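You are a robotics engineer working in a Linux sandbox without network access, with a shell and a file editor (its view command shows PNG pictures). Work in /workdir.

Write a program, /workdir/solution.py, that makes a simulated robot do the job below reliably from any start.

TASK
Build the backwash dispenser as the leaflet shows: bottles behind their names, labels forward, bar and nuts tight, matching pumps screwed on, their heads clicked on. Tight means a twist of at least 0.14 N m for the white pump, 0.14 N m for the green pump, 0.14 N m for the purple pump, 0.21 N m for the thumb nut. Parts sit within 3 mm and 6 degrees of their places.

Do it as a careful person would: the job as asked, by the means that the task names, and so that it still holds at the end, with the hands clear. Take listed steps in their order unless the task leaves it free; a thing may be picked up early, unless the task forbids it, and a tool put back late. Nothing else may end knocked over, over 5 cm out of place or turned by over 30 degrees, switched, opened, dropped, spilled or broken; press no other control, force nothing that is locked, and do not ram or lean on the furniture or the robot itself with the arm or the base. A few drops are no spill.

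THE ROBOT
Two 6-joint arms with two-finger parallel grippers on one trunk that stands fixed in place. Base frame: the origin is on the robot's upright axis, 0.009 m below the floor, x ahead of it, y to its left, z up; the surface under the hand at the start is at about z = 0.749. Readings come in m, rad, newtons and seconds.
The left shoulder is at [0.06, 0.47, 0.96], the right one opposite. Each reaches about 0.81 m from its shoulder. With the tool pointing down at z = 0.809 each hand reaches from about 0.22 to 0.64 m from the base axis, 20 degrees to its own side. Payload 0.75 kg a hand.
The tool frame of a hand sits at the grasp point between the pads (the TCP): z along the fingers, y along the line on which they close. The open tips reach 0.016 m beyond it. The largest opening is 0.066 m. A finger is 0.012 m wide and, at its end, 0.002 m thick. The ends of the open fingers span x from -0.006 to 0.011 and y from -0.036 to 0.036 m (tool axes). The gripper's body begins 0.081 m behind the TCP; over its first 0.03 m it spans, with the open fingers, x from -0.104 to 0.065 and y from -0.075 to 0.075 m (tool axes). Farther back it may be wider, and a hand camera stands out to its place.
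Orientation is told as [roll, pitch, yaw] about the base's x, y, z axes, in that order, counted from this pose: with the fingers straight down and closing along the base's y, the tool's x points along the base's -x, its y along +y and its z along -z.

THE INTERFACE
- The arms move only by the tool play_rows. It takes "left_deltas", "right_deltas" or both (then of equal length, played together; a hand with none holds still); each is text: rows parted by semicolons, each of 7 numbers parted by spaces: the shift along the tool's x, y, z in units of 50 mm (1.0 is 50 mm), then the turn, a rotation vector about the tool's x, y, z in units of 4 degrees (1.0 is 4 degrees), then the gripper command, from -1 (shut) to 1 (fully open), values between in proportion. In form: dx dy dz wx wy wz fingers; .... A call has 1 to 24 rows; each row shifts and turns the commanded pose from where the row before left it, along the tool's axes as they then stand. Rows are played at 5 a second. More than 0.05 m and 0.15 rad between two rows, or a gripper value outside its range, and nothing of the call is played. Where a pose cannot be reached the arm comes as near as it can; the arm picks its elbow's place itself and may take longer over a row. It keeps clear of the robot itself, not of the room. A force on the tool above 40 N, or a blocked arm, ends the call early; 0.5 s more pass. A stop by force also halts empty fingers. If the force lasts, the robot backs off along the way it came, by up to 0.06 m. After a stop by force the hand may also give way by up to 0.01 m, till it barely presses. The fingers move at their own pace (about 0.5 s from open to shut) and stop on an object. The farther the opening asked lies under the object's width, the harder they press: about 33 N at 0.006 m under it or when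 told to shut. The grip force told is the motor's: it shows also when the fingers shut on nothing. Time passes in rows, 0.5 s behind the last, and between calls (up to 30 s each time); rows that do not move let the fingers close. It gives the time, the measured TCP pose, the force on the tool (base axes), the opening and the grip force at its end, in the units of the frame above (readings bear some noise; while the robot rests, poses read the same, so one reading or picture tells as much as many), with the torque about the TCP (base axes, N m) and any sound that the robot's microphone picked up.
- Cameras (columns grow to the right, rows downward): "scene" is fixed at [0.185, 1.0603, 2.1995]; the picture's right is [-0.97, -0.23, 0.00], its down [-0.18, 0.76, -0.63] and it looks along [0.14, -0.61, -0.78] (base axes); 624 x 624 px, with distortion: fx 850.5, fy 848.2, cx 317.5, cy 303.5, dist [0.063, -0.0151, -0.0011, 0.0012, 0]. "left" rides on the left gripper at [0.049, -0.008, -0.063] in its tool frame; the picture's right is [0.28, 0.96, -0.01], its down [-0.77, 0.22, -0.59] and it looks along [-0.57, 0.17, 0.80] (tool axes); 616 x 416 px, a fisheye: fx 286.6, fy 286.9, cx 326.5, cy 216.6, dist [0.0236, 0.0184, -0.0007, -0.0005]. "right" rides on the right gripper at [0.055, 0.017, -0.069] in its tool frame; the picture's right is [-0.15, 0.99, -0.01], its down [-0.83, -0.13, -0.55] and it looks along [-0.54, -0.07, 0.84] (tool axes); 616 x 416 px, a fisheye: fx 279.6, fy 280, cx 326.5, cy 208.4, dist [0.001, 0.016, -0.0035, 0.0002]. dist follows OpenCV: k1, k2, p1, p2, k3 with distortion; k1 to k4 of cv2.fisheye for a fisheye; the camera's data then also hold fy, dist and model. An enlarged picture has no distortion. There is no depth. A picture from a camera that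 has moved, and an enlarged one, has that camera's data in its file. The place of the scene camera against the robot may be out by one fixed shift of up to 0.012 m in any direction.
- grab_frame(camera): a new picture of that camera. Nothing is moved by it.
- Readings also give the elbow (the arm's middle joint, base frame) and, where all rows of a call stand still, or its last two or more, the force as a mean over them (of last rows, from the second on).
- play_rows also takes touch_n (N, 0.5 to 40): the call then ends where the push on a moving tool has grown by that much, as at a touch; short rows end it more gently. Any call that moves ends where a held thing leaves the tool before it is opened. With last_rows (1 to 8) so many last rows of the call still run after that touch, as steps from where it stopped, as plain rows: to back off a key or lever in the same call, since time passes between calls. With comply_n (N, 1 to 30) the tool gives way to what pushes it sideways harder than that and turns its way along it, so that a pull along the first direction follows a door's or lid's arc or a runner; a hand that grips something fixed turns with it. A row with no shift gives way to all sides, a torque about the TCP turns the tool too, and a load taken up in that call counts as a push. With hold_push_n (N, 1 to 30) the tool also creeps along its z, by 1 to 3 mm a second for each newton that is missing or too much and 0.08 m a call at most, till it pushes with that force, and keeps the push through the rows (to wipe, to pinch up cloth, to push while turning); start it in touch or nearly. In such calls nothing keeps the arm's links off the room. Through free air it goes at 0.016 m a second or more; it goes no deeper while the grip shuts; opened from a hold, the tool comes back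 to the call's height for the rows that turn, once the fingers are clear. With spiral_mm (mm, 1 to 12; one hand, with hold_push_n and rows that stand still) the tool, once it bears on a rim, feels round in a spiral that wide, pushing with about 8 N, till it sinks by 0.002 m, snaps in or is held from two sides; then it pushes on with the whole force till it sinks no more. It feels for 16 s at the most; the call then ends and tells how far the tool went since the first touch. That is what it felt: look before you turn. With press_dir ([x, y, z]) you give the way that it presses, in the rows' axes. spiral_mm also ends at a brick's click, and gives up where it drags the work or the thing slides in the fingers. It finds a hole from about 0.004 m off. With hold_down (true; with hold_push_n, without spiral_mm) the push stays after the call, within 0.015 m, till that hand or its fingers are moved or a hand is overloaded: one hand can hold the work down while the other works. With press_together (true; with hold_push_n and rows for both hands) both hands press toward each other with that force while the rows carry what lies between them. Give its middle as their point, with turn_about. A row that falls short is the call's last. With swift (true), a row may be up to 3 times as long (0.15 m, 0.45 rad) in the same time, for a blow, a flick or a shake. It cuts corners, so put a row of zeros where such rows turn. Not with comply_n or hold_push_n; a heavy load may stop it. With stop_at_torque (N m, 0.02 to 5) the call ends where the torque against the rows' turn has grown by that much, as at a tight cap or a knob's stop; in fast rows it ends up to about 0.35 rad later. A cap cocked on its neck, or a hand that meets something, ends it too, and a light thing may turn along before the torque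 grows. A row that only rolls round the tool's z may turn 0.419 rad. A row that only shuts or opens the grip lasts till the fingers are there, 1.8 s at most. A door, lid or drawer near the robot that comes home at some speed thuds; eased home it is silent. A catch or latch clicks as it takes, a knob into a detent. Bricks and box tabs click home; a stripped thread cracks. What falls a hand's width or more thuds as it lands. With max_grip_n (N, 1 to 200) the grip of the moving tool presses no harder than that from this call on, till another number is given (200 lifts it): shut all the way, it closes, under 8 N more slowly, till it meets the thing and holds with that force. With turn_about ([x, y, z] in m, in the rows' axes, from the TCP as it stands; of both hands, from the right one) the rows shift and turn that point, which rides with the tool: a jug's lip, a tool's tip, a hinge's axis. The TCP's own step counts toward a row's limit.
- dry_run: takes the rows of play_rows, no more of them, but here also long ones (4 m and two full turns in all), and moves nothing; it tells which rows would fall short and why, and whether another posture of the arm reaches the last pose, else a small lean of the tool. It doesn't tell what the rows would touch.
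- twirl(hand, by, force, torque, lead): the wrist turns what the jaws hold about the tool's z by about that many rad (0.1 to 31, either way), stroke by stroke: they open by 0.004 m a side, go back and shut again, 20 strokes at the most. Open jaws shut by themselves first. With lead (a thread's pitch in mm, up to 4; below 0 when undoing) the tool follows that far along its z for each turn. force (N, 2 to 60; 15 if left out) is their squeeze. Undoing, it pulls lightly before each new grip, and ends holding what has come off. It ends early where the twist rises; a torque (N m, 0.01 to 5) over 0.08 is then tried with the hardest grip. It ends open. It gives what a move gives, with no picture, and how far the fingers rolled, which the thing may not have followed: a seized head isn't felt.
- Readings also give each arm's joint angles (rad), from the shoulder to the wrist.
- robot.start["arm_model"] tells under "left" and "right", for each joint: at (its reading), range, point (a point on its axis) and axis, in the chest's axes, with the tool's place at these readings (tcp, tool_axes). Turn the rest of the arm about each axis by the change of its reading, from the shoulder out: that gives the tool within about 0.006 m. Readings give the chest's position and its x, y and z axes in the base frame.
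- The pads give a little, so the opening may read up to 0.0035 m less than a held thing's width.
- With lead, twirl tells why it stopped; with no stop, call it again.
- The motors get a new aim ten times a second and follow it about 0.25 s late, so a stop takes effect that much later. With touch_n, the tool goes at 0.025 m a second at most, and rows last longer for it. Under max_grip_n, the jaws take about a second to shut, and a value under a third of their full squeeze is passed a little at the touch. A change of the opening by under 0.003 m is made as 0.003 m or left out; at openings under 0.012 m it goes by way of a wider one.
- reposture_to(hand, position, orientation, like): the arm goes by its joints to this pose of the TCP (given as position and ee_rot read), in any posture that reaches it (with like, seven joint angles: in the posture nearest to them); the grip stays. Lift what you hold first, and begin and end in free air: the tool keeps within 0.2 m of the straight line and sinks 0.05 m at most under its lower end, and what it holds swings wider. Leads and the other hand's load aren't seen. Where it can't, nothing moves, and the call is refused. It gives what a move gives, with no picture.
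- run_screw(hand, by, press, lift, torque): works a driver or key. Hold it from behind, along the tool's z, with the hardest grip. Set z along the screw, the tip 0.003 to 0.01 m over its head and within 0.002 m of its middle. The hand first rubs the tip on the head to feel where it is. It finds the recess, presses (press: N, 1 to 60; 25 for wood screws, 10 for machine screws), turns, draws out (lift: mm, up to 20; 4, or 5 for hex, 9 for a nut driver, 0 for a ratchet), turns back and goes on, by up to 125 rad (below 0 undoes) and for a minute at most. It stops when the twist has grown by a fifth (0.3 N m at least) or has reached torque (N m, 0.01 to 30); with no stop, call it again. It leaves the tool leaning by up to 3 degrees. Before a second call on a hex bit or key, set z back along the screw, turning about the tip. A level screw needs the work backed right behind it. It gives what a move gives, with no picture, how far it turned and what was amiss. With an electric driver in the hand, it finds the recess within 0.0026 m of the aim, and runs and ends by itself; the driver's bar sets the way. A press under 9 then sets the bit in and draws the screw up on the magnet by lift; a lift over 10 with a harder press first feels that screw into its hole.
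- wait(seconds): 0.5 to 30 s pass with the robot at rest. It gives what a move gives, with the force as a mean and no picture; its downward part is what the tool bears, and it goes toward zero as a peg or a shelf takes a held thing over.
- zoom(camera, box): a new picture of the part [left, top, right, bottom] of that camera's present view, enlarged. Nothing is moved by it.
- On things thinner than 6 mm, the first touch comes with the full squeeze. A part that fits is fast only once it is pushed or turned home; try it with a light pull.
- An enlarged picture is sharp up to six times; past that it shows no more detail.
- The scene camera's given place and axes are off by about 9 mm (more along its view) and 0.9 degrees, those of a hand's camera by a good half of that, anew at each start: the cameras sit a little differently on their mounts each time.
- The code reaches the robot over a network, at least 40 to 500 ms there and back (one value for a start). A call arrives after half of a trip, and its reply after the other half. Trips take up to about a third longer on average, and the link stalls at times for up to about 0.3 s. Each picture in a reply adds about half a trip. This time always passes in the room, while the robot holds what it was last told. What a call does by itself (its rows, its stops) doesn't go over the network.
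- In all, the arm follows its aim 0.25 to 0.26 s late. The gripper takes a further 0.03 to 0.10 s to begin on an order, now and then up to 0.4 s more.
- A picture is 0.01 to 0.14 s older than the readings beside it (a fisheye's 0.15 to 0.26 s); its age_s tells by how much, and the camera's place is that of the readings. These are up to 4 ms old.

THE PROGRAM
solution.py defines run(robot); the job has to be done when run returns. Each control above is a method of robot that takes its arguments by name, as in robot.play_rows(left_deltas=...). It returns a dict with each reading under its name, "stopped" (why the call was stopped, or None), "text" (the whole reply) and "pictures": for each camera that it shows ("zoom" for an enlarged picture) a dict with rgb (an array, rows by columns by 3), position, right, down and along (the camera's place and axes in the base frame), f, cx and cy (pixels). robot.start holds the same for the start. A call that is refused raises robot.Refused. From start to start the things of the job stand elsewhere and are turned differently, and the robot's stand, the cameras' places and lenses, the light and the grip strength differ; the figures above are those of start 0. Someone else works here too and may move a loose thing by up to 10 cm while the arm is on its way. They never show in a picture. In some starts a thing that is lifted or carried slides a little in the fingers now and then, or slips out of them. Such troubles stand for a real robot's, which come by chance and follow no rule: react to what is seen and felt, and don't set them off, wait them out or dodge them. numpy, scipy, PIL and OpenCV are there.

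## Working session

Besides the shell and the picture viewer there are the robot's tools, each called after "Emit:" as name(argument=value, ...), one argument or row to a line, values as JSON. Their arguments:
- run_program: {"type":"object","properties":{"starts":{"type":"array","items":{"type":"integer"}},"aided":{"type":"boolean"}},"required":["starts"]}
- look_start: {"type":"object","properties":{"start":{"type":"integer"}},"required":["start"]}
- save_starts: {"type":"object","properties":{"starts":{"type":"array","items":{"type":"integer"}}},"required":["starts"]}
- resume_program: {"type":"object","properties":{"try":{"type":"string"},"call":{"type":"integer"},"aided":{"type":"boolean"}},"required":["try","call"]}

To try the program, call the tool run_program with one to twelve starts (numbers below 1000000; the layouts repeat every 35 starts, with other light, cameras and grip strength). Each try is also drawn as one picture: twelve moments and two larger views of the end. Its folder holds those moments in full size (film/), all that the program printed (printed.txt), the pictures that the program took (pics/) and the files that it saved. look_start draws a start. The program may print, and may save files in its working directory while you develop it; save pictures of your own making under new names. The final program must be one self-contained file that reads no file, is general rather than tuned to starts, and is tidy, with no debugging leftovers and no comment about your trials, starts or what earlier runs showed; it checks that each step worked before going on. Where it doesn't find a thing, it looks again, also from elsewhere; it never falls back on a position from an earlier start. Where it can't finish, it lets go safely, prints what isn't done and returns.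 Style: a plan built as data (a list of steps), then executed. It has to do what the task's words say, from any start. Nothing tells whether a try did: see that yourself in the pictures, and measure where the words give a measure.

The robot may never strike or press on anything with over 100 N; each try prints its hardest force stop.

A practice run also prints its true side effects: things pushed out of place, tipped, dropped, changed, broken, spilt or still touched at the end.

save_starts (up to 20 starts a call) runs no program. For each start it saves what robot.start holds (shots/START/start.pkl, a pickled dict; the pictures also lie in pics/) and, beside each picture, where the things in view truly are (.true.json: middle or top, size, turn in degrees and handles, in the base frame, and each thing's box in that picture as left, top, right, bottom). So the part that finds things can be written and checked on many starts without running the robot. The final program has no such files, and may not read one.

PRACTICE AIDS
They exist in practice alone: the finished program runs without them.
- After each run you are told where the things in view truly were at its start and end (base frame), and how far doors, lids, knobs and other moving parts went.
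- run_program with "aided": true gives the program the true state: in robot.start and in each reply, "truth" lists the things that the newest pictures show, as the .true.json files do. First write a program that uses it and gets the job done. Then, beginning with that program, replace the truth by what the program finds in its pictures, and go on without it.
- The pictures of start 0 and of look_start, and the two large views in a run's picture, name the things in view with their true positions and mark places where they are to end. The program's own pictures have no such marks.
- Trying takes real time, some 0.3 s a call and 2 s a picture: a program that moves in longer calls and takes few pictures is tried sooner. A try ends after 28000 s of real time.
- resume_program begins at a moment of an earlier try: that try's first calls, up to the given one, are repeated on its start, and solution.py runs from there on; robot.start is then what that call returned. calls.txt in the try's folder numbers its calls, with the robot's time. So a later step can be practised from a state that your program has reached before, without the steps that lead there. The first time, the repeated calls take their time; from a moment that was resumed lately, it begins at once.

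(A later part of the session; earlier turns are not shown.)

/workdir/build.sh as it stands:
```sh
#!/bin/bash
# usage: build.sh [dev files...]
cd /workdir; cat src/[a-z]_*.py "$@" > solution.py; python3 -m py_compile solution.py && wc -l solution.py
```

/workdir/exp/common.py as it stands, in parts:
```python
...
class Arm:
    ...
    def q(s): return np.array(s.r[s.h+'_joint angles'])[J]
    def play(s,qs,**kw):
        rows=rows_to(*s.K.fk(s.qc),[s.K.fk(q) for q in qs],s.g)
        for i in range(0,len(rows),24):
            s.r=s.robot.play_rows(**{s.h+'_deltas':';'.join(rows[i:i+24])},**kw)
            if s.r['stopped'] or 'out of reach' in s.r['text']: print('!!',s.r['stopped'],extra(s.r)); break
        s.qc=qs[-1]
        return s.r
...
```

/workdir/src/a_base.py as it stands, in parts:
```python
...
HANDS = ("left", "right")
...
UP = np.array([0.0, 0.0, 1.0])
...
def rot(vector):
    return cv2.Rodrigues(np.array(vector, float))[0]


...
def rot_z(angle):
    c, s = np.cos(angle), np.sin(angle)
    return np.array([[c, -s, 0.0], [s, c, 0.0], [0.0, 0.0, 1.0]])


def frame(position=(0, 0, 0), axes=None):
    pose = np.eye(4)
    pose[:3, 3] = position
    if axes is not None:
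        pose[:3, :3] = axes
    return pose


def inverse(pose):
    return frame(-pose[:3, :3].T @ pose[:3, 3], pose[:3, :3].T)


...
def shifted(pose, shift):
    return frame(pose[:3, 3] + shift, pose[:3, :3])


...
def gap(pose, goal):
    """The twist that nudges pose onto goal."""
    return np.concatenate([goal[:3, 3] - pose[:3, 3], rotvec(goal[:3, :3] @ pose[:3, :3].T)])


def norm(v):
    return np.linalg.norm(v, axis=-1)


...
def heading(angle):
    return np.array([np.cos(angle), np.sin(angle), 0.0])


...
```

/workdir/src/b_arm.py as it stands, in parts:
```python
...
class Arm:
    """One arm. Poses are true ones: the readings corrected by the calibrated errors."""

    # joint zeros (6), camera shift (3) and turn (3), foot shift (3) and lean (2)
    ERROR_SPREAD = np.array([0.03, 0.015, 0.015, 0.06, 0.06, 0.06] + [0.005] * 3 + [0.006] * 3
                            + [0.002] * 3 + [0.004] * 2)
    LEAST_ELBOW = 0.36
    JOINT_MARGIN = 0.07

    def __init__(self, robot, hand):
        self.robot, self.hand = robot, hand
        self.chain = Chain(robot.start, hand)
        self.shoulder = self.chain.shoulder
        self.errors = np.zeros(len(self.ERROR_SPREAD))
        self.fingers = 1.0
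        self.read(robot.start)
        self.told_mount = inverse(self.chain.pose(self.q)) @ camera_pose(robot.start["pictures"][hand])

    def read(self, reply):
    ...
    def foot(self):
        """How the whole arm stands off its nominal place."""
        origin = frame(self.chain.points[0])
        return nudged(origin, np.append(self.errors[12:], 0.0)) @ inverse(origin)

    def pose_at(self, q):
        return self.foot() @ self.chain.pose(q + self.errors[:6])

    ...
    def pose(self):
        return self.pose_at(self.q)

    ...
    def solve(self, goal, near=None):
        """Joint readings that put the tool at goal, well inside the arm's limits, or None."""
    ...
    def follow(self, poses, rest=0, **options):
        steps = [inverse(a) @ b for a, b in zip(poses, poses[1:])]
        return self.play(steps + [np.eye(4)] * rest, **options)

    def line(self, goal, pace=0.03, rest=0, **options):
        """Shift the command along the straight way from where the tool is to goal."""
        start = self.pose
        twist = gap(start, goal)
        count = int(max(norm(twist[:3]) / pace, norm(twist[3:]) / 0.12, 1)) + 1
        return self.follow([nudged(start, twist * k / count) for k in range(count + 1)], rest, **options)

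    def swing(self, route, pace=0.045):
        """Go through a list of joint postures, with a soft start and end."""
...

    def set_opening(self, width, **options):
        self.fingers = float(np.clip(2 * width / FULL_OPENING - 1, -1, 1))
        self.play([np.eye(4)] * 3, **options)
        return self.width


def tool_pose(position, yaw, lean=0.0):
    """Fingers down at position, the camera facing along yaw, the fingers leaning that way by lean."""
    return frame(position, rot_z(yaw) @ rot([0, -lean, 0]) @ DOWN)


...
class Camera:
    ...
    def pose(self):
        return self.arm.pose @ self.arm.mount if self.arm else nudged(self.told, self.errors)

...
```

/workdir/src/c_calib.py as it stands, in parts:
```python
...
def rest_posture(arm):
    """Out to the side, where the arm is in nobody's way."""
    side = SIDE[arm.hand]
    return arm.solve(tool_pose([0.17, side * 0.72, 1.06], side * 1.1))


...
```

```bash
cd /workdir; python3 -c "
import pickle,numpy as np
np.set_printoptions(precision=1,suppress=True,linewidth=200)
L=pickle.load(open('runs/023_start0/log.pkl','rb'))[1]
for r in L[:30]: print(r[0].round(1),r[0]-r[1:])
"
cat > dev/e2.py <<'EOF'
def run(robot):
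    arms={h:Arm(robot,h) for h in HANDS}; log=[]
    a=arms['right']
    a.swing([a.solve(tool_pose([.45,-.8,1.0],0))]); P0=a.pose
    a.play([frame([0,.002,0])]*6)
    for d,n in((.00002,24),(.00005,10),(.0001,5),(.00025,2),(.0005,1),(.0005,24)):
        L=[]
        for i in range(12):
            a.play([frame([0,d,0])]*n); L.append(gap(P0,a.pose)*1e3-[0,i*d*n*1e3,0,0,0,0])
        L=np.array(L); print(d*1e3,L.std(0),L[:,1]-L[:,1].mean())
    print(a.reply['text'])
EOF
./build.sh dev/common.py dev/e2.py
```

```text
40.0 [36.7 44.6 22.3 38.  41.8 37.2]
44.0 [40.7 48.7 27.9 44.9 47.4 40.2]
48.0 [43.7 51.3 27.8 49.8 51.1 42.5]
52.0 [48.2 52.4 36.8 53.  51.8 45.6]
56.0 [53.4 60.1 39.2 57.9 60.7 49.5]
60.0 [53.9 63.8 40.6 62.5 62.1 58.1]
64.0 [58.5 64.  52.7 66.5 62.6 61.3]
68.0 [63.8 68.4 55.9 70.2 72.5 66.5]
72.0 [67.3 77.  56.1 74.3 82.5 70.5]
76.0 [75.7 84.1 51.7 76.3 90.4 77.4]
80.0 [76.3 84.4 69.  79.5 81.6 77.8]
84.0 [82.4 93.1 60.3 83.2 99.2 82.4]
88.0 [ 87.3  95.9  64.6  86.5 100.3  86.3]
88.3 [ 87.3  96.4  63.6  86.5 100.9  86.4]
88.6 [ 87.3  96.4  63.6  86.5 100.9  86.4]
88.9 [ 87.3  96.4  63.6  86.5 100.9  86.4]
89.2 [ 87.3  96.4  63.6  86.5 100.9  86.4]
89.5 [ 87.6  96.1  64.9  86.6 100.2  86.4]
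89.8 [ 87.6  96.1  64.9  86.6 100.2  86.4]
90.1 [ 87.5  96.1  65.1  90.3 100.3  86.4]
90.4 [ 87.5  96.3  65.3  90.1 103.1  86.9]
90.7 [ 87.8  96.6  65.3  89.8 103.6  86. ]
91.0 [ 88.3  96.5  65.5  89.9 103.7  86.3]
31.0 [31.5 89.4  2.6 35.6 57.3 33.4]
27.0 [26.3 84.1 -6.4 33.5 52.3 30.1]
23.0 [ 23.9  82.  -10.2  25.3  52.1  28.6]
19.0 [ 19.9  78.4 -19.1  23.   47.1  19.6]
15.0 [ 15.3  73.9 -21.2  18.4  44.3  16.4]
11.0 [  8.7  60.3 -18.6  18.1  30.8  11. ]
7.0 [  3.5  60.1 -20.4  17.2  30.8   5.3]
711 solution.py
```

Emit:
run_program(
  starts=[7],
  aided=true,
)

```text
start 7: the program ran to its end; ended at 215 s after 74 calls; force stops 0; side effects: none; picture: runs/024_start7/film.png
truly, at the start (base frame, m): dispenser base middle [0.42, 0.029, 0.798], turned -90.0 degrees; white shampoo bottle middle [0.528, 0.204, 0.796], turned 97.0 degrees; green conditioner bottle middle [0.386, 0.329, 0.796], turned -81.0 degrees; purple toner bottle middle [0.461, 0.355, 0.796], turned -110.0 degrees; locking bar middle [0.253, 0.357, 0.752], turned -58.0 degrees; white pump middle [0.452, -0.387, 0.813], turned -32.0 degrees; white pump head middle [0.259, -0.364, 0.747], turned -110.0 degrees; green pump middle [0.463, -0.324, 0.813], turned 37.0 degrees; green pump head middle [0.358, -0.178, 0.747], turned 103.0 degrees; purple pump middle [0.473, -0.262, 0.813], turned -100.0 degrees; purple pump head middle [0.245, -0.303, 0.747], turned -72.0 degrees; thumb nut middle [0.283, -0.135, 0.743], turned -134.0 degrees; thumb nut middle [0.327, -0.268, 0.743], turned 124.0 degrees; pump stand middle [0.463, -0.324, 0.787], turned -100.0 degrees
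truly, at the end (base frame, m): dispenser base middle [0.42, 0.029, 0.798], turned -90.0 degrees; white shampoo bottle middle [0.528, 0.204, 0.796], turned 97.0 degrees; green conditioner bottle middle [0.386, 0.329, 0.796], turned -81.0 degrees; purple toner bottle middle [0.461, 0.355, 0.796], turned -110.0 degrees; locking bar middle [0.253, 0.357, 0.752], turned -58.0 degrees; white pump middle [0.452, -0.387, 0.813], turned -32.0 degrees; white pump head middle [0.259, -0.364, 0.747], turned -110.0 degrees; green pump middle [0.463, -0.324, 0.813], turned 37.0 degrees; green pump head middle [0.358, -0.178, 0.747], turned 103.0 degrees; purple pump middle [0.473, -0.262, 0.813], turned -100.0 degrees; purple pump head middle [0.245, -0.303, 0.747], turned -72.0 degrees; thumb nut middle [0.283, -0.135, 0.743], turned -134.0 degrees; thumb nut middle [0.327, -0.268, 0.743], turned 124.0 degrees; pump stand middle [0.463, -0.324, 0.787], turned -100.0 degrees
0.02 [0.  1.6 0.  0.1 0.  0. ] [ 2.6  2.1  1.6  1.2  0.7  0.2 -0.3 -0.7 -1.1 -1.6 -2.1 -2.6]
0.05 [0.2 1.6 0.6 0.6 0.9 0.4] [-2.1 -1.8 -1.9 -1.1 -0.7 -0.1 -0.2  0.5  0.5  1.7  2.3  2.9]
0.1 [0.2 0.4 0.2 0.5 0.7 0.5] [ 0.1 -0.4  0.5  0.  -0.5  0.6  0.2  0.3 -0.2 -0.7  0.3 -0.2]
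0.25 [0.2 0.4 0.4 0.3 0.4 0.3] [ 0.2  0.5  0.3  0.3 -0.2  0.4 -0.1 -0.6 -0.6  0.3 -0.2 -0.4]
0.5 [0.2 0.3 0.4 0.3 0.6 0.2] [-0.1 -0.2 -0.2 -0.2  0.  -0.4  0.6  0.1 -0.4  0.4 -0.1  0.5]
0.5 [0.4 0.4 2.2 3.9 0.6 0.5] [-0.3 -0.1  0.2  0.2 -0.2 -0.8  0.3 -0.2 -0.1  0.6  0.5 -0.2]
t: 215.2
left_position: [0.2879, 0.0347, 1.0602]
left_ee_rot: [0.014, 0.009, 0.0]
left_contact_force: [0.9, -2.0, 2.0]
left_wrist_torque: [0.08, 0.11, -0.05]
left_gripper_width: 0.0659
left_grasp_force: 0.1
left_joint angles: [1.087, 0.531, 0.0, 0.799, 0.002, 1.827, 1.087]
left_elbow: [0.1541, 0.2901, 1.189]
right_position: [0.4508, -0.6168, 0.9863]
right_ee_rot: [0.028, 0.026, 0.004]
right_contact_force: [12.1, -3.8, 1.6]
right_wrist_torque: [0.06, 0.25, 0.05]
right_gripper_width: 0.0659
right_grasp_force: 0.1
right_joint angles: [-0.367, 0.239, 0.0, 1.504, 0.016, 1.433, -0.374]
right_elbow: [0.1801, -0.5159, 1.2368]
right joints allow a turn about the tool's z of: [3.316, -2.618]
chest position: [-0.0001, 0.0001, 0.9602]
chest axes: [[1.0, 0.0, 0.0], [0.0, 1.0, 0.0], [0.0, 0.0, 1.0]]
```

```bash
cd /workdir; cat > dev/e2.py <<'EOF'
def run(robot):
    arms={h:Arm(robot,h) for h in HANDS}; log=[]
    a=arms['right']
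    a.swing([a.solve(tool_pose([.45,-.84,.95],-.76))]); 
    def series(tag,S,n=10,m=1):
        P0=a.pose; q0=a.q.copy(); L=[]
        for i in range(n):
            a.play([S]*m); L.append(np.r_[gap(np.eye(4),inverse(P0)@a.pose),a.q-q0]*1e3)
        L=np.array(L); print(tag)
        for k,nm in((0,'x'),(1,'y'),(2,'z'),(4,'pitch'),(7,'sh'),(8,'el'),(10,'wr')): print('  ',nm,' '.join('%.1f'%v if k<3 else '%.0f'%v for v in L[:,k]))
    series('z 4',frame([0,0,.004]),8); series('z 1',frame([0,0,.001])); series('x 1',frame([.001,0,0]),12); series('x -1',frame([-.001,0,0]),12); series('z -3',frame([0,0,-.003]),14)
    series('y 4',frame([0,.004,0]),8); series('roll',frame(axes=rot_z(.01)),8);series('pitch',frame(axes=rot([0,.003,0])),8)
EOF
./build.sh dev/common.py dev/e2.py
```

```text
712 solution.py
```

Emit:
run_program(
  starts=[7],
  aided=true,
)

```text
start 7: the program ran to its end; ended at 77 s after 81 calls; force stops 0; side effects: none; picture: runs/025_start7/film.png
truly, at the start (base frame, m): dispenser base middle [0.42, 0.029, 0.798], turned -90.0 degrees; white shampoo bottle middle [0.528, 0.204, 0.796], turned 97.0 degrees; green conditioner bottle middle [0.386, 0.329, 0.796], turned -81.0 degrees; purple toner bottle middle [0.461, 0.355, 0.796], turned -110.0 degrees; locking bar middle [0.253, 0.357, 0.752], turned -58.0 degrees; white pump middle [0.452, -0.387, 0.813], turned -32.0 degrees; white pump head middle [0.259, -0.364, 0.747], turned -110.0 degrees; green pump middle [0.463, -0.324, 0.813], turned 37.0 degrees; green pump head middle [0.358, -0.178, 0.747], turned 103.0 degrees; purple pump middle [0.473, -0.262, 0.813], turned -100.0 degrees; purple pump head middle [0.245, -0.303, 0.747], turned -72.0 degrees;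 thumb nut middle [0.283, -0.135, 0.743], turned -134.0 degrees; thumb nut middle [0.327, -0.268, 0.743], turned 124.0 degrees; pump stand middle [0.463, -0.324, 0.787], turned -100.0 degrees
truly, at the end (base frame, m): dispenser base middle [0.42, 0.029, 0.798], turned -90.0 degrees; white shampoo bottle middle [0.528, 0.204, 0.796], turned 97.0 degrees; green conditioner bottle middle [0.386, 0.329, 0.796], turned -81.0 degrees; purple toner bottle middle [0.461, 0.355, 0.796], turned -110.0 degrees; locking bar middle [0.253, 0.357, 0.752], turned -58.0 degrees; white pump middle [0.452, -0.387, 0.813], turned -32.0 degrees; white pump head middle [0.259, -0.364, 0.747], turned -110.0 degrees; green pump middle [0.463, -0.324, 0.813], turned 37.0 degrees; green pump head middle [0.358, -0.178, 0.747], turned 103.0 degrees; purple pump middle [0.473, -0.262, 0.813], turned -100.0 degrees; purple pump head middle [0.245, -0.303, 0.747], turned -72.0 degrees; thumb nut middle [0.283, -0.135, 0.743], turned -134.0 degrees; thumb nut middle [0.327, -0.268, 0.743], turned 124.0 degrees
z 4
   x -1.0 -2.3 -2.8 -2.4 -2.7 -2.9 -3.1 -3.0
   y 0.1 -0.1 -0.6 -0.7 -0.8 -0.8 -1.0 -1.2
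   z 0.6 2.9 7.5 12.3 14.7 18.8 23.0 27.4
   pitch -4 -10 -10 -8 -9 -10 -9 -10
   sh 1 2 5 5 6 8 11 12
   el 0 6 16 31 38 49 58 70
   wr -5 -18 -31 -45 -54 -67 -78 -92
z 1
   x -0.1 -0.0 0.0 -0.3 0.5 0.3 0.1 -0.0 -0.1 -0.4
   y 0.1 0.2 0.1 0.2 0.0 0.1 0.1 -0.1 -0.1 -0.1
   z 1.2 2.4 3.6 4.2 6.0 6.6 7.4 8.1 8.9 10.2
   pitch 1 1 1 -0 2 2 0 0 1 0
   sh 2 2 2 3 3 3 3 4 6 7
   el 1 5 8 9 15 16 19 19 20 21
   wr -2 -6 -9 -12 -16 -18 -22 -23 -25 -28
x 1
   x 1.1 2.3 4.0 5.2 6.7 8.8 8.8 10.5 11.6 12.9 14.0 14.9
   y -0.1 -0.2 -0.2 -0.2 -0.4 -0.4 -0.4 -0.2 -0.5 -0.5 -0.4 -0.5
   z 2.5 5.3 8.2 10.5 13.3 16.6 16.7 19.8 21.9 23.7 23.2 23.6
   pitch 4 9 14 19 24 31 32 37 40 44 43 42
   sh 0 1 0 1 0 1 1 1 1 -0 -5 -10
   el 8 16 27 34 44 55 55 66 73 81 89 98
   wr -4 -9 -13 -16 -21 -24 -24 -30 -33 -37 -40 -46
x -1
   x 0.0 0.2 -0.3 -1.5 -2.8 -3.9 -5.4 -6.9 -7.9 -9.2 -9.8 -10.5
   y 0.0 -0.0 0.1 0.1 0.4 0.1 0.2 0.3 0.4 0.5 0.5 0.4
   z 0.0 -0.0 -1.5 -3.6 -6.4 -8.8 -11.8 -14.4 -16.5 -19.0 -19.6 -19.2
   pitch 0 1 -1 -5 -9 -13 -18 -23 -28 -33 -33 -33
   sh 0 -0 -0 -1 -0 -0 -0 0 -1 -0 1 5
   el -0 0 -5 -11 -21 -30 -40 -49 -54 -63 -68 -73
   wr 0 1 4 6 12 17 22 25 27 30 33 35
z -3
   x 0.2 0.1 -0.4 -0.1 -0.8 -0.2 -0.5 0.2 0.3 0.5 -0.2 -0.4 -0.5 -0.1
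   y 0.1 0.1 0.2 0.4 0.3 0.4 0.6 0.5 0.4 0.5 0.5 0.6 0.6 0.8
   z -1.3 -2.9 -6.4 -7.7 -11.6 -12.7 -15.9 -17.0 -18.2 -19.0 -22.9 -25.6 -29.4 -30.9
   pitch 3 5 4 6 5 9 9 12 13 14 12 12 12 15
   sh 1 2 2 2 2 2 2 1 2 1 2 2 1 2
   el -7 -13 -24 -29 -43 -46 -57 -60 -64 -66 -80 -88 -101 -107
   wr 9 16 27 33 46 53 64 70 76 79 90 99 112 120
y 4
   x -0.2 -0.2 -0.1 -0.0 -0.2 -0.3 -0.3 -0.3
   y 2.0 5.3 9.2 13.7 17.7 21.6 25.8 30.1
   z -0.9 -0.7 -0.5 -0.4 -1.0 -1.5 -1.5 -2.1
   pitch -1 -1 -1 -1 -3 -3 -3 -4
   sh -0 -0 0 0 -0 1 1 1
   el -2 -3 -2 -2 -4 -7 -8 -11
   wr 1 1 1 1 1 3 3 4
roll
   x -0.2 -0.5 -0.6 -0.8 -0.9 -1.0 -1.1 -1.1
   y 0.1 0.3 0.3 0.4 0.4 0.1 0.2 0.2
   z -3.3 -4.3 -4.2 -4.3 -4.3 -3.0 -2.9 -2.9
   pitch -1 -3 -3 -4 -5 -4 -5 -5
   sh 0 -0 -0 -0 -0 0 0 0
   el -11 -14 -14 -14 -14 -10 -10 -10
   wr 10 11 11 10 10 6 5 5
pitch
   x -0.0 1.8 1.8 1.8 1.2 1.2 1.2 1.3
   y 0.0 -0.2 -0.2 -0.2 0.4 0.4 0.4 0.0
   z -0.0 -0.6 -0.9 -0.9 -6.2 -6.2 -6.2 -5.6
   pitch -0 9 9 9 6 6 6 16
   sh -0 -0 -0 -0 1 1 1 10
   el -0 -2 -2 -2 -22 -22 -22 -37
   wr -0 11 12 12 28 28 28 43
```

```bash
cd /workdir; head -24 runs/025_start7/printed.txt
```

```text
z 4
   x -1.0 -2.3 -2.8 -2.4 -2.7 -2.9 -3.1 -3.0
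   y 0.1 -0.1 -0.6 -0.7 -0.8 -0.8 -1.0 -1.2
   z 0.6 2.9 7.5 12.3 14.7 18.8 23.0 27.4
   pitch -4 -10 -10 -8 -9 -10 -9 -10
   sh 1 2 5 5 6 8 11 12
   el 0 6 16 31 38 49 58 70
   wr -5 -18 -31 -45 -54 -67 -78 -92
z 1
   x -0.1 -0.0 0.0 -0.3 0.5 0.3 0.1 -0.0 -0.1 -0.4
   y 0.1 0.2 0.1 0.2 0.0 0.1 0.1 -0.1 -0.1 -0.1
   z 1.2 2.4 3.6 4.2 6.0 6.6 7.4 8.1 8.9 10.2
   pitch 1 1 1 -0 2 2 0 0 1 0
   sh 2 2 2 3 3 3 3 4 6 7
   el 1 5 8 9 15 16 19 19 20 21
   wr -2 -6 -9 -12 -16 -18 -22 -23 -25 -28
x 1
   x 1.1 2.3 4.0 5.2 6.7 8.8 8.8 10.5 11.6 12.9 14.0 14.9
   y -0.1 -0.2 -0.2 -0.2 -0.4 -0.4 -0.4 -0.2 -0.5 -0.5 -0.4 -0.5
   z 2.5 5.3 8.2 10.5 13.3 16.6 16.7 19.8 21.9 23.7 23.2 23.6
   pitch 4 9 14 19 24 31 32 37 40 44 43 42
   sh 0 1 0 1 0 1 1 1 1 -0 -5 -10
   el 8 16 27 34 44 55 55 66 73 81 89 98
   wr -4 -9 -13 -16 -21 -24 -24 -30 -33 -37 -40 -46
```

```bash
cd /workdir; python3 - <<'EOF'
s=open('src/b_arm.py').read()
a=s.index("    def line(self"); b=s.index("    def set_opening")
s=s[:a]+'''    def command(self, turns, pressing=False, **options):
        """Turn the joints' aims through the given offsets, and keep track of how far they lead the joints."""
        aim = self.q + self.lead
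        done = self.follow([self.chain.pose(aim + turn) for turn in [0, *turns]], **options)
        self.lead = aim + turns[-1] - self.q if done else np.zeros(6)
        if not pressing:
            self.lead = np.clip(self.lead, -self.stick, self.stick)
        return done

    def feel_friction(self):
        """Find how far the aim of the shoulder and of the elbow must lead before the joint follows."""
        for joint in (1, 2):
            ramp = np.linspace(0.1, 1, 10)[:, None] * np.eye(6)[joint] * 0.09
            self.command(-ramp)
            before = self.q[joint]
            self.command(ramp)
            self.stick[joint] = max(0.09 - (self.q[joint] - before), 0.004) / 2

    def swing(self, route, pace=0.045):
        """Go through a list of joint postures, with a soft start and end."""
        route = np.array([self.q] + list(route))
        fine = np.vstack([np.linspace(a, b, 16, endpoint=False) for a, b in zip(route, route[1:])] + [route[-1:]])
        poses = [self.pose_at(q) for q in fine]
        twists = np.array([gap(a, b) for a, b in zip(poses, poses[1:])])
        rows = np.append(0, np.cumsum(np.maximum(norm(twists[:, :3]) / pace, norm(twists[:, 3:]) / 0.135) + 1e-9))
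        speed = np.array([0.4, 0.8] + [1.0] * max(0, int(np.ceil(rows[-1] - 2.5))) + [0.75, 0.4, 0.15])
        marks = np.cumsum(speed) * rows[-1] / speed.sum()
        return self.command(np.array([np.interp(marks, rows, fine[:, j]) for j in range(6)]).T - self.q, rest=1)

    def step(self, goal, pace=0.008):
        """One short move towards goal through free air, allowing for the joints' friction."""
        target = self.chain.solve(inverse(self.foot()) @ goal, self.q + self.errors[:6])
        if target is None:
            return False
        turn = target - self.errors[:6] - self.q
        if abs(turn[1]) < 0.012 and self.lead[1] * np.sign(turn[1]) < 0.7 * self.stick[1]:
            jacobian = self.chain.jacobian(target)[1] * np.array([1, 1, 1, 0.02, 0.02, 0.02])[:, None]
            others = [0, 2, 3, 4, 5]  # the sticky shoulder stays, and the hand leans a little instead
            instead = np.linalg.lstsq(jacobian[:, others], jacobian[:, 1] * turn[1], rcond=None)[0]
            if norm(jacobian[3:, others] @ instead - jacobian[3:, 1] * turn[1]) < 0.02 * 0.016:
                turn[others] += instead
                turn[1] = 0.0
        way = np.sign(turn)
        take_up = way * np.maximum(0.75 * self.stick - way * self.lead, 0) * np.minimum(np.abs(turn) / 0.0015, 1)
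        twist = gap(self.pose, goal)
        count = int(max(norm(twist[:3]) / pace, norm(twist[3:]) / 0.1)) + 1
        return self.command([take_up + turn * k / count for k in range(count + 1)])

    def settle(self, goal, across=0.0008, height=0.0015, turn=0.025, tries=8):
        """Correct the command until the soft joints have brought the tool to goal."""
        for attempt in range(tries + 1):
            error = gap(self.pose, goal)
            if norm(error[:2]) < across and abs(error[2]) < height and norm(error[3:]) < turn:
                return True
            if attempt == tries or not self.step(goal):
                return False

'''+s[b:]
s=s.replace("        self.fingers = 1.0\n","        self.fingers = 1.0\n        self.lead = np.zeros(6)\n        self.stick = np.array([0.002, 0.02, 0.006, 0.0015, 0.0015, 0.001])\n")
open('src/b_arm.py','w').write(s)
EOF
cat > dev/e2.py <<'EOF'
def run(robot):
    arms={h:Arm(robot,h) for h in HANDS}; log=[]
    a=arms['right']; a.swing([rest_posture(a)]); a.feel_friction(); print(a.stick*1e3)
    for r,z,l in((.57,.88,0),(.5,.88,0),(.56,.92,0),(.66,.87,.6),(.42,.86,0),(.3,.93,0)):
        G=tool_pose(np.array([.06,-.47,z])+heading(-.9)*r,-.9+(l==0)*1,l)
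        a.swing([a.solve(tool_pose([.3,-.85,1.03],-.9)),a.solve(shifted(G,UP*.04))]); o=[]
        for h in(.025,.012,.005,.002,.002,.002,-.002,.003,.002,.002,-.002,.01,.04):
            a.step(shifted(G,UP*h)); e=gap(shifted(G,UP*h),a.pose)*1e3; o.append('%.1f/%.1f/%.0f'%(norm(e[:2]),e[2],norm(e[3:])))
        print(r,*o)
EOF
./build.sh dev/common.py dev/e2.py
```

```text
738 solution.py
```

Emit:
run_program(
  starts=[7,3],
  aided=true,
)

```text
start 7: the program ran to its end; ended at 137 s after 89 calls; force stops 0; side effects: none; picture: runs/026_start7/film.png
truly, at the start (base frame, m): dispenser base middle [0.42, 0.029, 0.798], turned -90.0 degrees; white shampoo bottle middle [0.528, 0.204, 0.796], turned 97.0 degrees; green conditioner bottle middle [0.386, 0.329, 0.796], turned -81.0 degrees; purple toner bottle middle [0.461, 0.355, 0.796], turned -110.0 degrees; locking bar middle [0.253, 0.357, 0.752], turned -58.0 degrees; white pump middle [0.452, -0.387, 0.813], turned -32.0 degrees; white pump head middle [0.259, -0.364, 0.747], turned -110.0 degrees; green pump middle [0.463, -0.324, 0.813], turned 37.0 degrees; green pump head middle [0.358, -0.178, 0.747], turned 103.0 degrees; purple pump middle [0.473, -0.262, 0.813], turned -100.0 degrees; purple pump head middle [0.245, -0.303, 0.747], turned -72.0 degrees; thumb nut middle [0.283, -0.135, 0.743], turned -134.0 degrees; thumb nut middle [0.327, -0.268, 0.743], turned 124.0 degrees; pump stand middle [0.463, -0.324, 0.787], turned -100.0 degrees
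truly, at the end (base frame, m): dispenser base middle [0.42, 0.029, 0.798], turned -90.0 degrees; white shampoo bottle middle [0.528, 0.204, 0.796], turned 97.0 degrees; green conditioner bottle middle [0.386, 0.329, 0.796], turned -81.0 degrees; purple toner bottle middle [0.461, 0.355, 0.796], turned -110.0 degrees; locking bar middle [0.253, 0.357, 0.752], turned -58.0 degrees; white pump middle [0.452, -0.387, 0.813], turned -32.0 degrees; white pump head middle [0.259, -0.364, 0.747], turned -110.0 degrees; green pump middle [0.463, -0.324, 0.813], turned 37.0 degrees; green pump head middle [0.358, -0.178, 0.747], turned 103.0 degrees; purple pump middle [0.473, -0.262, 0.813], turned -100.0 degrees; purple pump head middle [0.245, -0.303, 0.747], turned -72.0 degrees; thumb nut middle [0.283, -0.135, 0.743], turned -134.0 degrees; thumb nut middle [0.327, -0.268, 0.743], turned 124.0 degrees
[ 2.  14.8  7.7  1.5  1.5  1. ]
0.57 1.4/-2.6/9 0.9/-8.6/14 1.4/-6.8/14 0.3/-1.5/3 1.1/-1.7/4 0.4/-0.3/5 0.6/0.8/4 0.5/-2.1/5 0.4/-0.1/6 0.5/-0.2/6 1.6/0.4/4 1.0/0.7/3 0.3/2.8/7
0.5 0.8/-0.7/9 0.7/-0.8/7 1.1/-0.8/6 1.0/-0.7/4 1.4/-2.9/10 0.7/-0.7/10 0.6/0.7/1 0.8/-2.2/10 1.2/1.4/7 1.4/1.4/6 0.5/1.3/9 1.4/-8.8/15 0.3/-1.3/8
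0.56 1.3/2.0/13 1.4/2.3/5 0.6/-1.6/11 0.9/-6.5/15 1.8/-10.3/17 1.4/-1.3/3 0.5/1.2/4 0.5/0.2/7 1.7/-1.8/9 1.3/-2.0/5 0.5/7.0/7 0.9/6.4/11 0.3/0.7/0
0.66 2.4/1.8/7 1.2/0.4/14 0.4/-2.4/4 0.1/-1.1/2 0.1/-1.1/3 0.8/-0.7/9 0.4/1.9/2 1.1/-3.4/9 0.1/2.0/10 1.5/1.2/1 1.0/1.8/5 1.2/-9.1/14 0.9/-8.7/7
0.42 2.2/10.5/31 0.5/0.1/6 0.5/-0.3/2 0.7/-2.1/4 1.3/-2.0/11 0.6/0.4/11 0.4/0.6/1 0.7/-1.6/11 0.4/0.7/12 0.4/0.7/12 0.6/1.4/5 1.5/-6.9/8 1.0/-0.4/9
0.3 1.3/4.4/20 1.3/-1.6/7 1.8/-0.9/9 0.3/-1.0/4 1.3/-1.7/5 0.6/-1.0/9 0.6/-0.0/4 0.9/-1.6/9 1.2/1.5/5 0.9/0.8/5 0.6/1.8/2 0.4/-4.5/6 0.8/0.3/3

start 3: the program ran to its end; ended at 129 s after 89 calls; force stops 0; side effects: none; picture: runs/026_start3/film.png
truly, at the start (base frame, m): dispenser base middle [0.492, 0.024, 0.808], turned 6.0 degrees; white shampoo bottle middle [0.642, 0.24, 0.806], turned -98.0 degrees; green conditioner bottle middle [0.664, 0.37, 0.806], turned 119.0 degrees; purple toner bottle middle [0.549, 0.153, 0.806], turned 18.0 degrees; locking bar middle [0.384, 0.247, 0.764], turned 97.0 degrees; white pump middle [0.633, -0.259, 0.822], turned 146.0 degrees; white pump head middle [0.467, -0.205, 0.758], turned -73.0 degrees; green pump middle [0.564, -0.359, 0.822], turned -103.0 degrees; green pump head middle [0.497, -0.418, 0.758], turned -112.0 degrees; purple pump middle [0.599, -0.309, 0.822], turned 91.0 degrees; purple pump head middle [0.337, -0.148, 0.758], turned -62.0 degrees; thumb nut middle [0.332, -0.235, 0.755], turned -53.0 degrees; thumb nut middle [0.341, -0.327, 0.755], turned -143.0 degrees; bar rest middle [0.387, 0.246, 0.754], turned -89.0 degrees; pump stand middle [0.599, -0.309, 0.797], turned -125.0 degrees
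truly, at the end (base frame, m): dispenser base middle [0.492, 0.024, 0.808], turned 6.0 degrees; white shampoo bottle middle [0.642, 0.24, 0.806], turned -98.0 degrees; green conditioner bottle middle [0.664, 0.37, 0.806], turned 119.0 degrees; purple toner bottle middle [0.549, 0.153, 0.806], turned 18.0 degrees; locking bar middle [0.384, 0.247, 0.764], turned 97.0 degrees; white pump middle [0.633, -0.259, 0.822], turned 146.0 degrees; white pump head middle [0.467, -0.205, 0.758], turned -73.0 degrees; green pump middle [0.564, -0.359, 0.822], turned -103.0 degrees; green pump head middle [0.497, -0.418, 0.758], turned -112.0 degrees; purple pump middle [0.599, -0.309, 0.822], turned 91.0 degrees; purple pump head middle [0.337, -0.148, 0.758], turned -62.0 degrees; thumb nut middle [0.332, -0.235, 0.755], turned -53.0 degrees; thumb nut middle [0.341, -0.327, 0.755], turned -143.0 degrees; bar rest middle [0.387, 0.246, 0.754], turned -89.0 degrees
[ 2.  10.5  8.2  1.5  1.5  1. ]
0.57 0.4/-0.2/9 0.4/-9.6/11 1.0/-5.4/13 1.4/-5.9/10 1.2/-5.4/9 0.6/0.9/2 0.8/4.8/12 0.8/-0.2/12 1.8/-1.6/4 0.5/0.1/8 1.1/3.3/14 0.4/2.2/5 0.7/9.0/13
0.5 2.6/3.4/9 1.8/-2.1/6 1.0/0.3/6 1.9/-2.5/10 0.8/-0.8/6 1.3/-0.2/5 2.8/-1.8/13 0.4/0.4/10 1.7/-0.4/14 0.3/-0.2/13 0.9/2.0/4 0.9/-9.4/11 1.2/-4.2/3
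0.56 1.8/-0.9/4 2.6/0.2/5 1.0/-5.5/16 0.3/-8.4/15 0.7/-4.4/9 0.4/2.2/6 0.3/4.0/12 0.9/5.0/15 0.8/6.3/14 0.9/5.3/8 0.8/1.8/3 1.4/-3.1/4 1.5/2.7/7
0.66 0.7/-0.4/4 0.9/-0.2/4 2.3/-5.1/13 2.0/0.3/8 1.4/-0.4/3 1.5/0.8/7 1.2/1.9/8 2.6/1.5/3 0.9/-1.3/8 0.9/-1.4/9 0.2/-0.1/2 1.4/-9.8/13 2.4/-11.8/15
0.42 2.4/12.4/28 1.4/0.7/11 1.8/0.5/6 1.3/-2.2/14 2.5/-0.1/5 0.8/0.6/12 0.8/0.3/6 0.8/-1.9/11 2.1/2.4/11 0.3/0.8/14 0.7/-0.1/2 1.1/-6.7/12 3.3/0.9/2
0.3 0.2/8.9/30 1.0/-1.6/4 1.4/-0.8/6 2.0/-1.8/9 1.7/-2.4/8 1.7/0.0/3 2.0/-0.2/7 0.3/-2.2/8 0.9/1.7/12 1.0/1.8/10 1.2/-0.2/9 1.5/-3.8/5 0.2/1.0/4
```

```bash
cd /workdir; python3 - <<'EOF'
s=open('src/b_arm.py').read()
s=s.replace("        return self.command([take_up + turn * k / count for k in range(count + 1)])","        turns = [take_up + turn * k / count for k in range(count + 1)]\n        return self.command(turns[:-1] + [turns[-1] - self.LAST_ROLL, turns[-1]])")
s=s.replace("    JOINT_MARGIN = 0.07\n","    JOINT_MARGIN = 0.07\n    LAST_ROLL = np.eye(6)[5] * 0.022  # the motors ignore very short rows, so fine moves end with this roll\n")
open('src/b_arm.py','w').write(s)
EOF
cat > dev/e2.py <<'EOF'
def run(robot):
    arms={h:Arm(robot,h) for h in HANDS}; log=[]
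    a=arms['right']; a.swing([rest_posture(a)])
    for r,z,l in((.57,.88,0),(.5,.88,0),(.56,.92,0),(.66,.87,.6),(.42,.86,0),(.3,.93,0)):
        G=tool_pose(np.array([.06,-.47,z])+heading(-.9)*r,-.9+(l==0)*1,l)
        a.swing([a.solve(shifted(G,UP*.04-.03*heading(-.9)))]); a.feel_friction(); print(a.stick*1e3)
        a.swing([a.solve(tool_pose([.3,-.85,1.03],-.9)),a.solve(shifted(G,UP*.04))]); o=[]
        for h in(.025,.012,.005,.002,.002,.002,-.002,.003,.002,.002,-.002,.01,.04):
            a.step(shifted(G,UP*h)); e=gap(shifted(G,UP*h),a.pose)*1e3; o.append('%.1f/%.1f/%.0f'%(norm(e[:2]),e[2],norm(e[3:])))
        print(r,*o)
EOF
./build.sh dev/common.py dev/e2.py
```

```text
741 solution.py
```

Emit:
run_program(
  starts=[7,3],
  aided=true,
)

```text
start 7: the program ran to its end; ended at 222 s after 115 calls; force stops 0; side effects: none; picture: runs/027_start7/film.png
truly, at the start (base frame, m): dispenser base middle [0.42, 0.029, 0.798], turned -90.0 degrees; white shampoo bottle middle [0.528, 0.204, 0.796], turned 97.0 degrees; green conditioner bottle middle [0.386, 0.329, 0.796], turned -81.0 degrees; purple toner bottle middle [0.461, 0.355, 0.796], turned -110.0 degrees; locking bar middle [0.253, 0.357, 0.752], turned -58.0 degrees; white pump middle [0.452, -0.387, 0.813], turned -32.0 degrees; white pump head middle [0.259, -0.364, 0.747], turned -110.0 degrees; green pump middle [0.463, -0.324, 0.813], turned 37.0 degrees; green pump head middle [0.358, -0.178, 0.747], turned 103.0 degrees; purple pump middle [0.473, -0.262, 0.813], turned -100.0 degrees; purple pump head middle [0.245, -0.303, 0.747], turned -72.0 degrees; thumb nut middle [0.283, -0.135, 0.743], turned -134.0 degrees; thumb nut middle [0.327, -0.268, 0.743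], turned 124.0 degrees; pump stand middle [0.463, -0.324, 0.787], turned -100.0 degrees
truly, at the end (base frame, m): dispenser base middle [0.42, 0.029, 0.798], turned -90.0 degrees; white shampoo bottle middle [0.528, 0.204, 0.796], turned 97.0 degrees; green conditioner bottle middle [0.386, 0.329, 0.796], turned -81.0 degrees; purple toner bottle middle [0.461, 0.355, 0.796], turned -110.0 degrees; locking bar middle [0.253, 0.357, 0.752], turned -58.0 degrees; white pump middle [0.452, -0.387, 0.813], turned -32.0 degrees; white pump head middle [0.259, -0.364, 0.747], turned -110.0 degrees; green pump middle [0.463, -0.324, 0.813], turned 37.0 degrees; green pump head middle [0.358, -0.178, 0.747], turned 103.0 degrees; purple pump middle [0.473, -0.262, 0.813], turned -100.0 degrees; purple pump head middle [0.245, -0.303, 0.747], turned -72.0 degrees; thumb nut middle [0.283, -0.135, 0.743], turned -134.0 degrees; thumb nut middle [0.327, -0.268, 0.743], turned 124.0 degrees
[ 2.  21.8  7.8  1.5  1.5  1. ]
0.57 0.4/-2.1/12 0.7/1.7/8 1.4/-6.2/7 2.1/-1.5/12 0.6/-0.9/5 1.5/2.8/5 1.4/3.1/5 1.7/-2.1/6 1.2/1.3/9 1.6/-2.6/10 2.4/-1.5/13 0.6/-1.6/4 0.4/1.4/6
[ 2.  22.6  7.7  1.5  1.5  1. ]
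0.5 1.0/-0.5/16 0.1/-1.5/15 0.2/-1.5/4 0.4/1.5/2 0.8/0.7/2 0.6/-2.2/3 0.9/0.3/2 1.0/-3.0/7 0.7/1.2/4 0.7/1.5/4 1.0/-0.7/7 1.2/-5.3/10 0.3/2.1/5
[ 2.  22.1  2.   1.5  1.5  1. ]
0.56 0.6/-8.5/19 0.8/0.1/7 0.3/3.5/5 1.2/-2.6/8 2.3/-2.6/6 0.3/1.4/8 1.5/1.4/13 0.6/-0.7/4 0.5/-0.7/6 0.5/0.7/7 1.0/1.1/11 0.9/1.4/10 0.7/2.4/13
[ 2.  24.7  6.8  1.5  1.5  1. ]
0.66 1.1/0.2/3 0.5/1.1/4 1.0/-0.1/7 0.8/-1.5/6 0.5/-1.4/3 1.0/-1.0/6 1.1/1.5/10 1.5/-3.0/10 0.7/1.1/2 0.5/0.9/4 1.5/3.6/9 1.8/-9.4/13 0.7/-1.9/2
[ 2.  20.  10.8  1.5  1.5  1. ]
0.42 1.1/0.8/12 1.3/-1.3/4 1.2/-1.3/6 0.5/0.7/4 0.8/0.1/6 0.5/-0.2/6 1.8/-1.5/9 0.8/-1.3/15 0.5/-0.4/17 0.7/0.7/15 2.4/-1.5/9 1.7/-1.7/9 0.9/-0.0/4
[ 2.  15.5 10.3  1.5  1.5  1. ]
0.3 0.2/-0.0/8 0.8/1.8/5 0.1/-0.4/5 0.2/-0.2/2 0.3/-1.0/2 0.2/-0.8/4 0.4/1.4/6 0.6/-0.6/11 1.2/-0.8/17 1.0/-0.7/15 0.8/-0.2/7 1.0/-2.1/5 0.7/1.2/7

start 3: the program ran to its end; ended at 209 s after 115 calls; force stops 0; side effects: none; picture: runs/027_start3/film.png
truly, at the start (base frame, m): dispenser base middle [0.492, 0.024, 0.808], turned 6.0 degrees; white shampoo bottle middle [0.642, 0.24, 0.806], turned -98.0 degrees; green conditioner bottle middle [0.664, 0.37, 0.806], turned 119.0 degrees; purple toner bottle middle [0.549, 0.153, 0.806], turned 18.0 degrees; locking bar middle [0.384, 0.247, 0.764], turned 97.0 degrees; white pump middle [0.633, -0.259, 0.822], turned 146.0 degrees; white pump head middle [0.467, -0.205, 0.758], turned -73.0 degrees; green pump middle [0.564, -0.359, 0.822], turned -103.0 degrees; green pump head middle [0.497, -0.418, 0.758], turned -112.0 degrees; purple pump middle [0.599, -0.309, 0.822], turned 91.0 degrees; purple pump head middle [0.337, -0.148, 0.758], turned -62.0 degrees; thumb nut middle [0.332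, -0.235, 0.755], turned -53.0 degrees; thumb nut middle [0.341, -0.327, 0.755], turned -143.0 degrees; bar rest middle [0.387, 0.246, 0.754], turned -89.0 degrees; pump stand middle [0.599, -0.309, 0.797], turned -125.0 degrees
truly, at the end (base frame, m): dispenser base middle [0.492, 0.024, 0.808], turned 6.0 degrees; white shampoo bottle middle [0.642, 0.24, 0.806], turned -98.0 degrees; green conditioner bottle middle [0.664, 0.37, 0.806], turned 119.0 degrees; purple toner bottle middle [0.549, 0.153, 0.806], turned 18.0 degrees; locking bar middle [0.384, 0.247, 0.764], turned 97.0 degrees; white pump middle [0.633, -0.259, 0.822], turned 146.0 degrees; white pump head middle [0.467, -0.205, 0.758], turned -73.0 degrees; green pump middle [0.564, -0.359, 0.822], turned -103.0 degrees; green pump head middle [0.497, -0.418, 0.758], turned -112.0 degrees; purple pump middle [0.599, -0.309, 0.822], turned 91.0 degrees; purple pump head middle [0.337, -0.148, 0.758], turned -62.0 degrees; thumb nut middle [0.332, -0.235, 0.755], turned -53.0 degrees; thumb nut middle [0.341, -0.327, 0.755], turned -143.0 degrees; bar rest middle [0.387, 0.246, 0.754], turned -89.0 degrees
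[ 2.  26.   2.   1.5  1.5  1. ]
0.57 1.6/-0.6/9 1.8/-2.4/9 1.7/-0.3/0 1.2/-0.4/8 0.3/-0.6/2 1.0/1.3/5 1.3/2.4/7 1.4/-3.5/9 1.2/-1.8/8 0.4/1.4/3 0.6/-0.8/5 2.1/3.4/5 1.6/2.6/7
[ 2.  15.4  5.8  1.5  1.5  1. ]
0.5 1.2/0.5/10 1.1/-2.8/2 1.6/-0.5/4 1.0/-0.9/3 1.0/-0.8/3 0.5/-1.5/4 1.0/-1.9/6 1.1/-1.1/14 0.9/1.2/9 0.9/-0.1/10 1.0/-2.0/13 0.8/-8.5/17 1.1/0.7/8
[ 2.  22.   2.   1.5  1.5  1. ]
0.56 1.4/-0.2/7 1.5/-7.5/15 2.3/-1.9/5 1.6/-0.3/3 0.8/-0.5/4 1.5/3.0/9 0.6/-1.5/10 1.2/0.5/6 0.3/-0.6/7 0.9/-0.8/9 0.7/3.4/11 0.6/2.0/8 0.6/-3.3/6
[ 2.  22.6  8.5  1.5  1.5  1. ]
0.66 1.7/-0.5/11 1.0/1.6/7 0.5/-3.1/3 0.3/-0.6/4 0.5/-0.5/2 0.9/1.3/8 0.9/1.9/12 0.9/-0.8/9 1.4/3.1/4 1.5/1.9/2 0.6/0.2/2 1.2/-8.3/15 1.5/1.0/12
[ 2.  14.3  7.5  1.5  1.5  1. ]
0.42 1.3/1.8/10 1.5/-1.4/2 1.8/-0.6/6 1.4/-1.2/3 1.6/-2.1/7 1.8/0.0/6 1.2/0.8/5 0.5/-0.3/11 0.5/0.7/11 1.0/-0.8/13 1.7/-1.4/3 1.3/-6.4/13 0.2/1.1/4
[ 2.  13.9  8.5  1.5  1.5  1. ]
0.3 1.2/0.6/13 2.1/1.1/5 0.7/-0.5/4 0.3/0.1/3 0.4/-1.2/4 1.7/0.3/2 0.8/-0.7/7 1.6/1.0/8 1.4/1.7/8 0.9/-1.3/11 0.9/-1.1/3 0.3/-1.7/4 0.4/-0.6/3
```

```bash
cd /workdir; cat > dev/e2.py <<'EOF'
def run(robot):
    arms={h:Arm(robot,h) for h in HANDS}; log=[]
    a=arms['right']
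    a.swing([a.solve(tool_pose([.45,-.8,.95],-.7))]); 
    def series(tag,Ss,n):
        q0=a.q.copy(); L=[]
        for i in range(n):
            a.play(Ss); L.append((a.q-q0)*1e3)
        L=np.array(L); print(tag); log.append(L)
        for k in range(6): 
            if np.ptp(L[:,k])>2.5: print('  ',k,' '.join('%.1f'%v for v in L[:,k]))
    R=lambda *v:frame(axes=rot(v))
    series('roll 2',[R(0,0,.002)],24)
    series('roll 7',[R(0,0,.007)],14)
    series('roll 23',[R(0,0,.023)],12)
    series('y .3',[frame([0,.0003,0])],24)
    series('y .3 + wiggle roll',[frame([0,.0003,0]),R(0,0,-.05),R(0,0,.05)],16)
    series('roll 2 + wiggle z',[R(0,0,.002),frame([0,0,-.003]),frame([0,0,.003])],16)
EOF
./build.sh dev/common.py dev/e2.py
```

```text
749 solution.py
```

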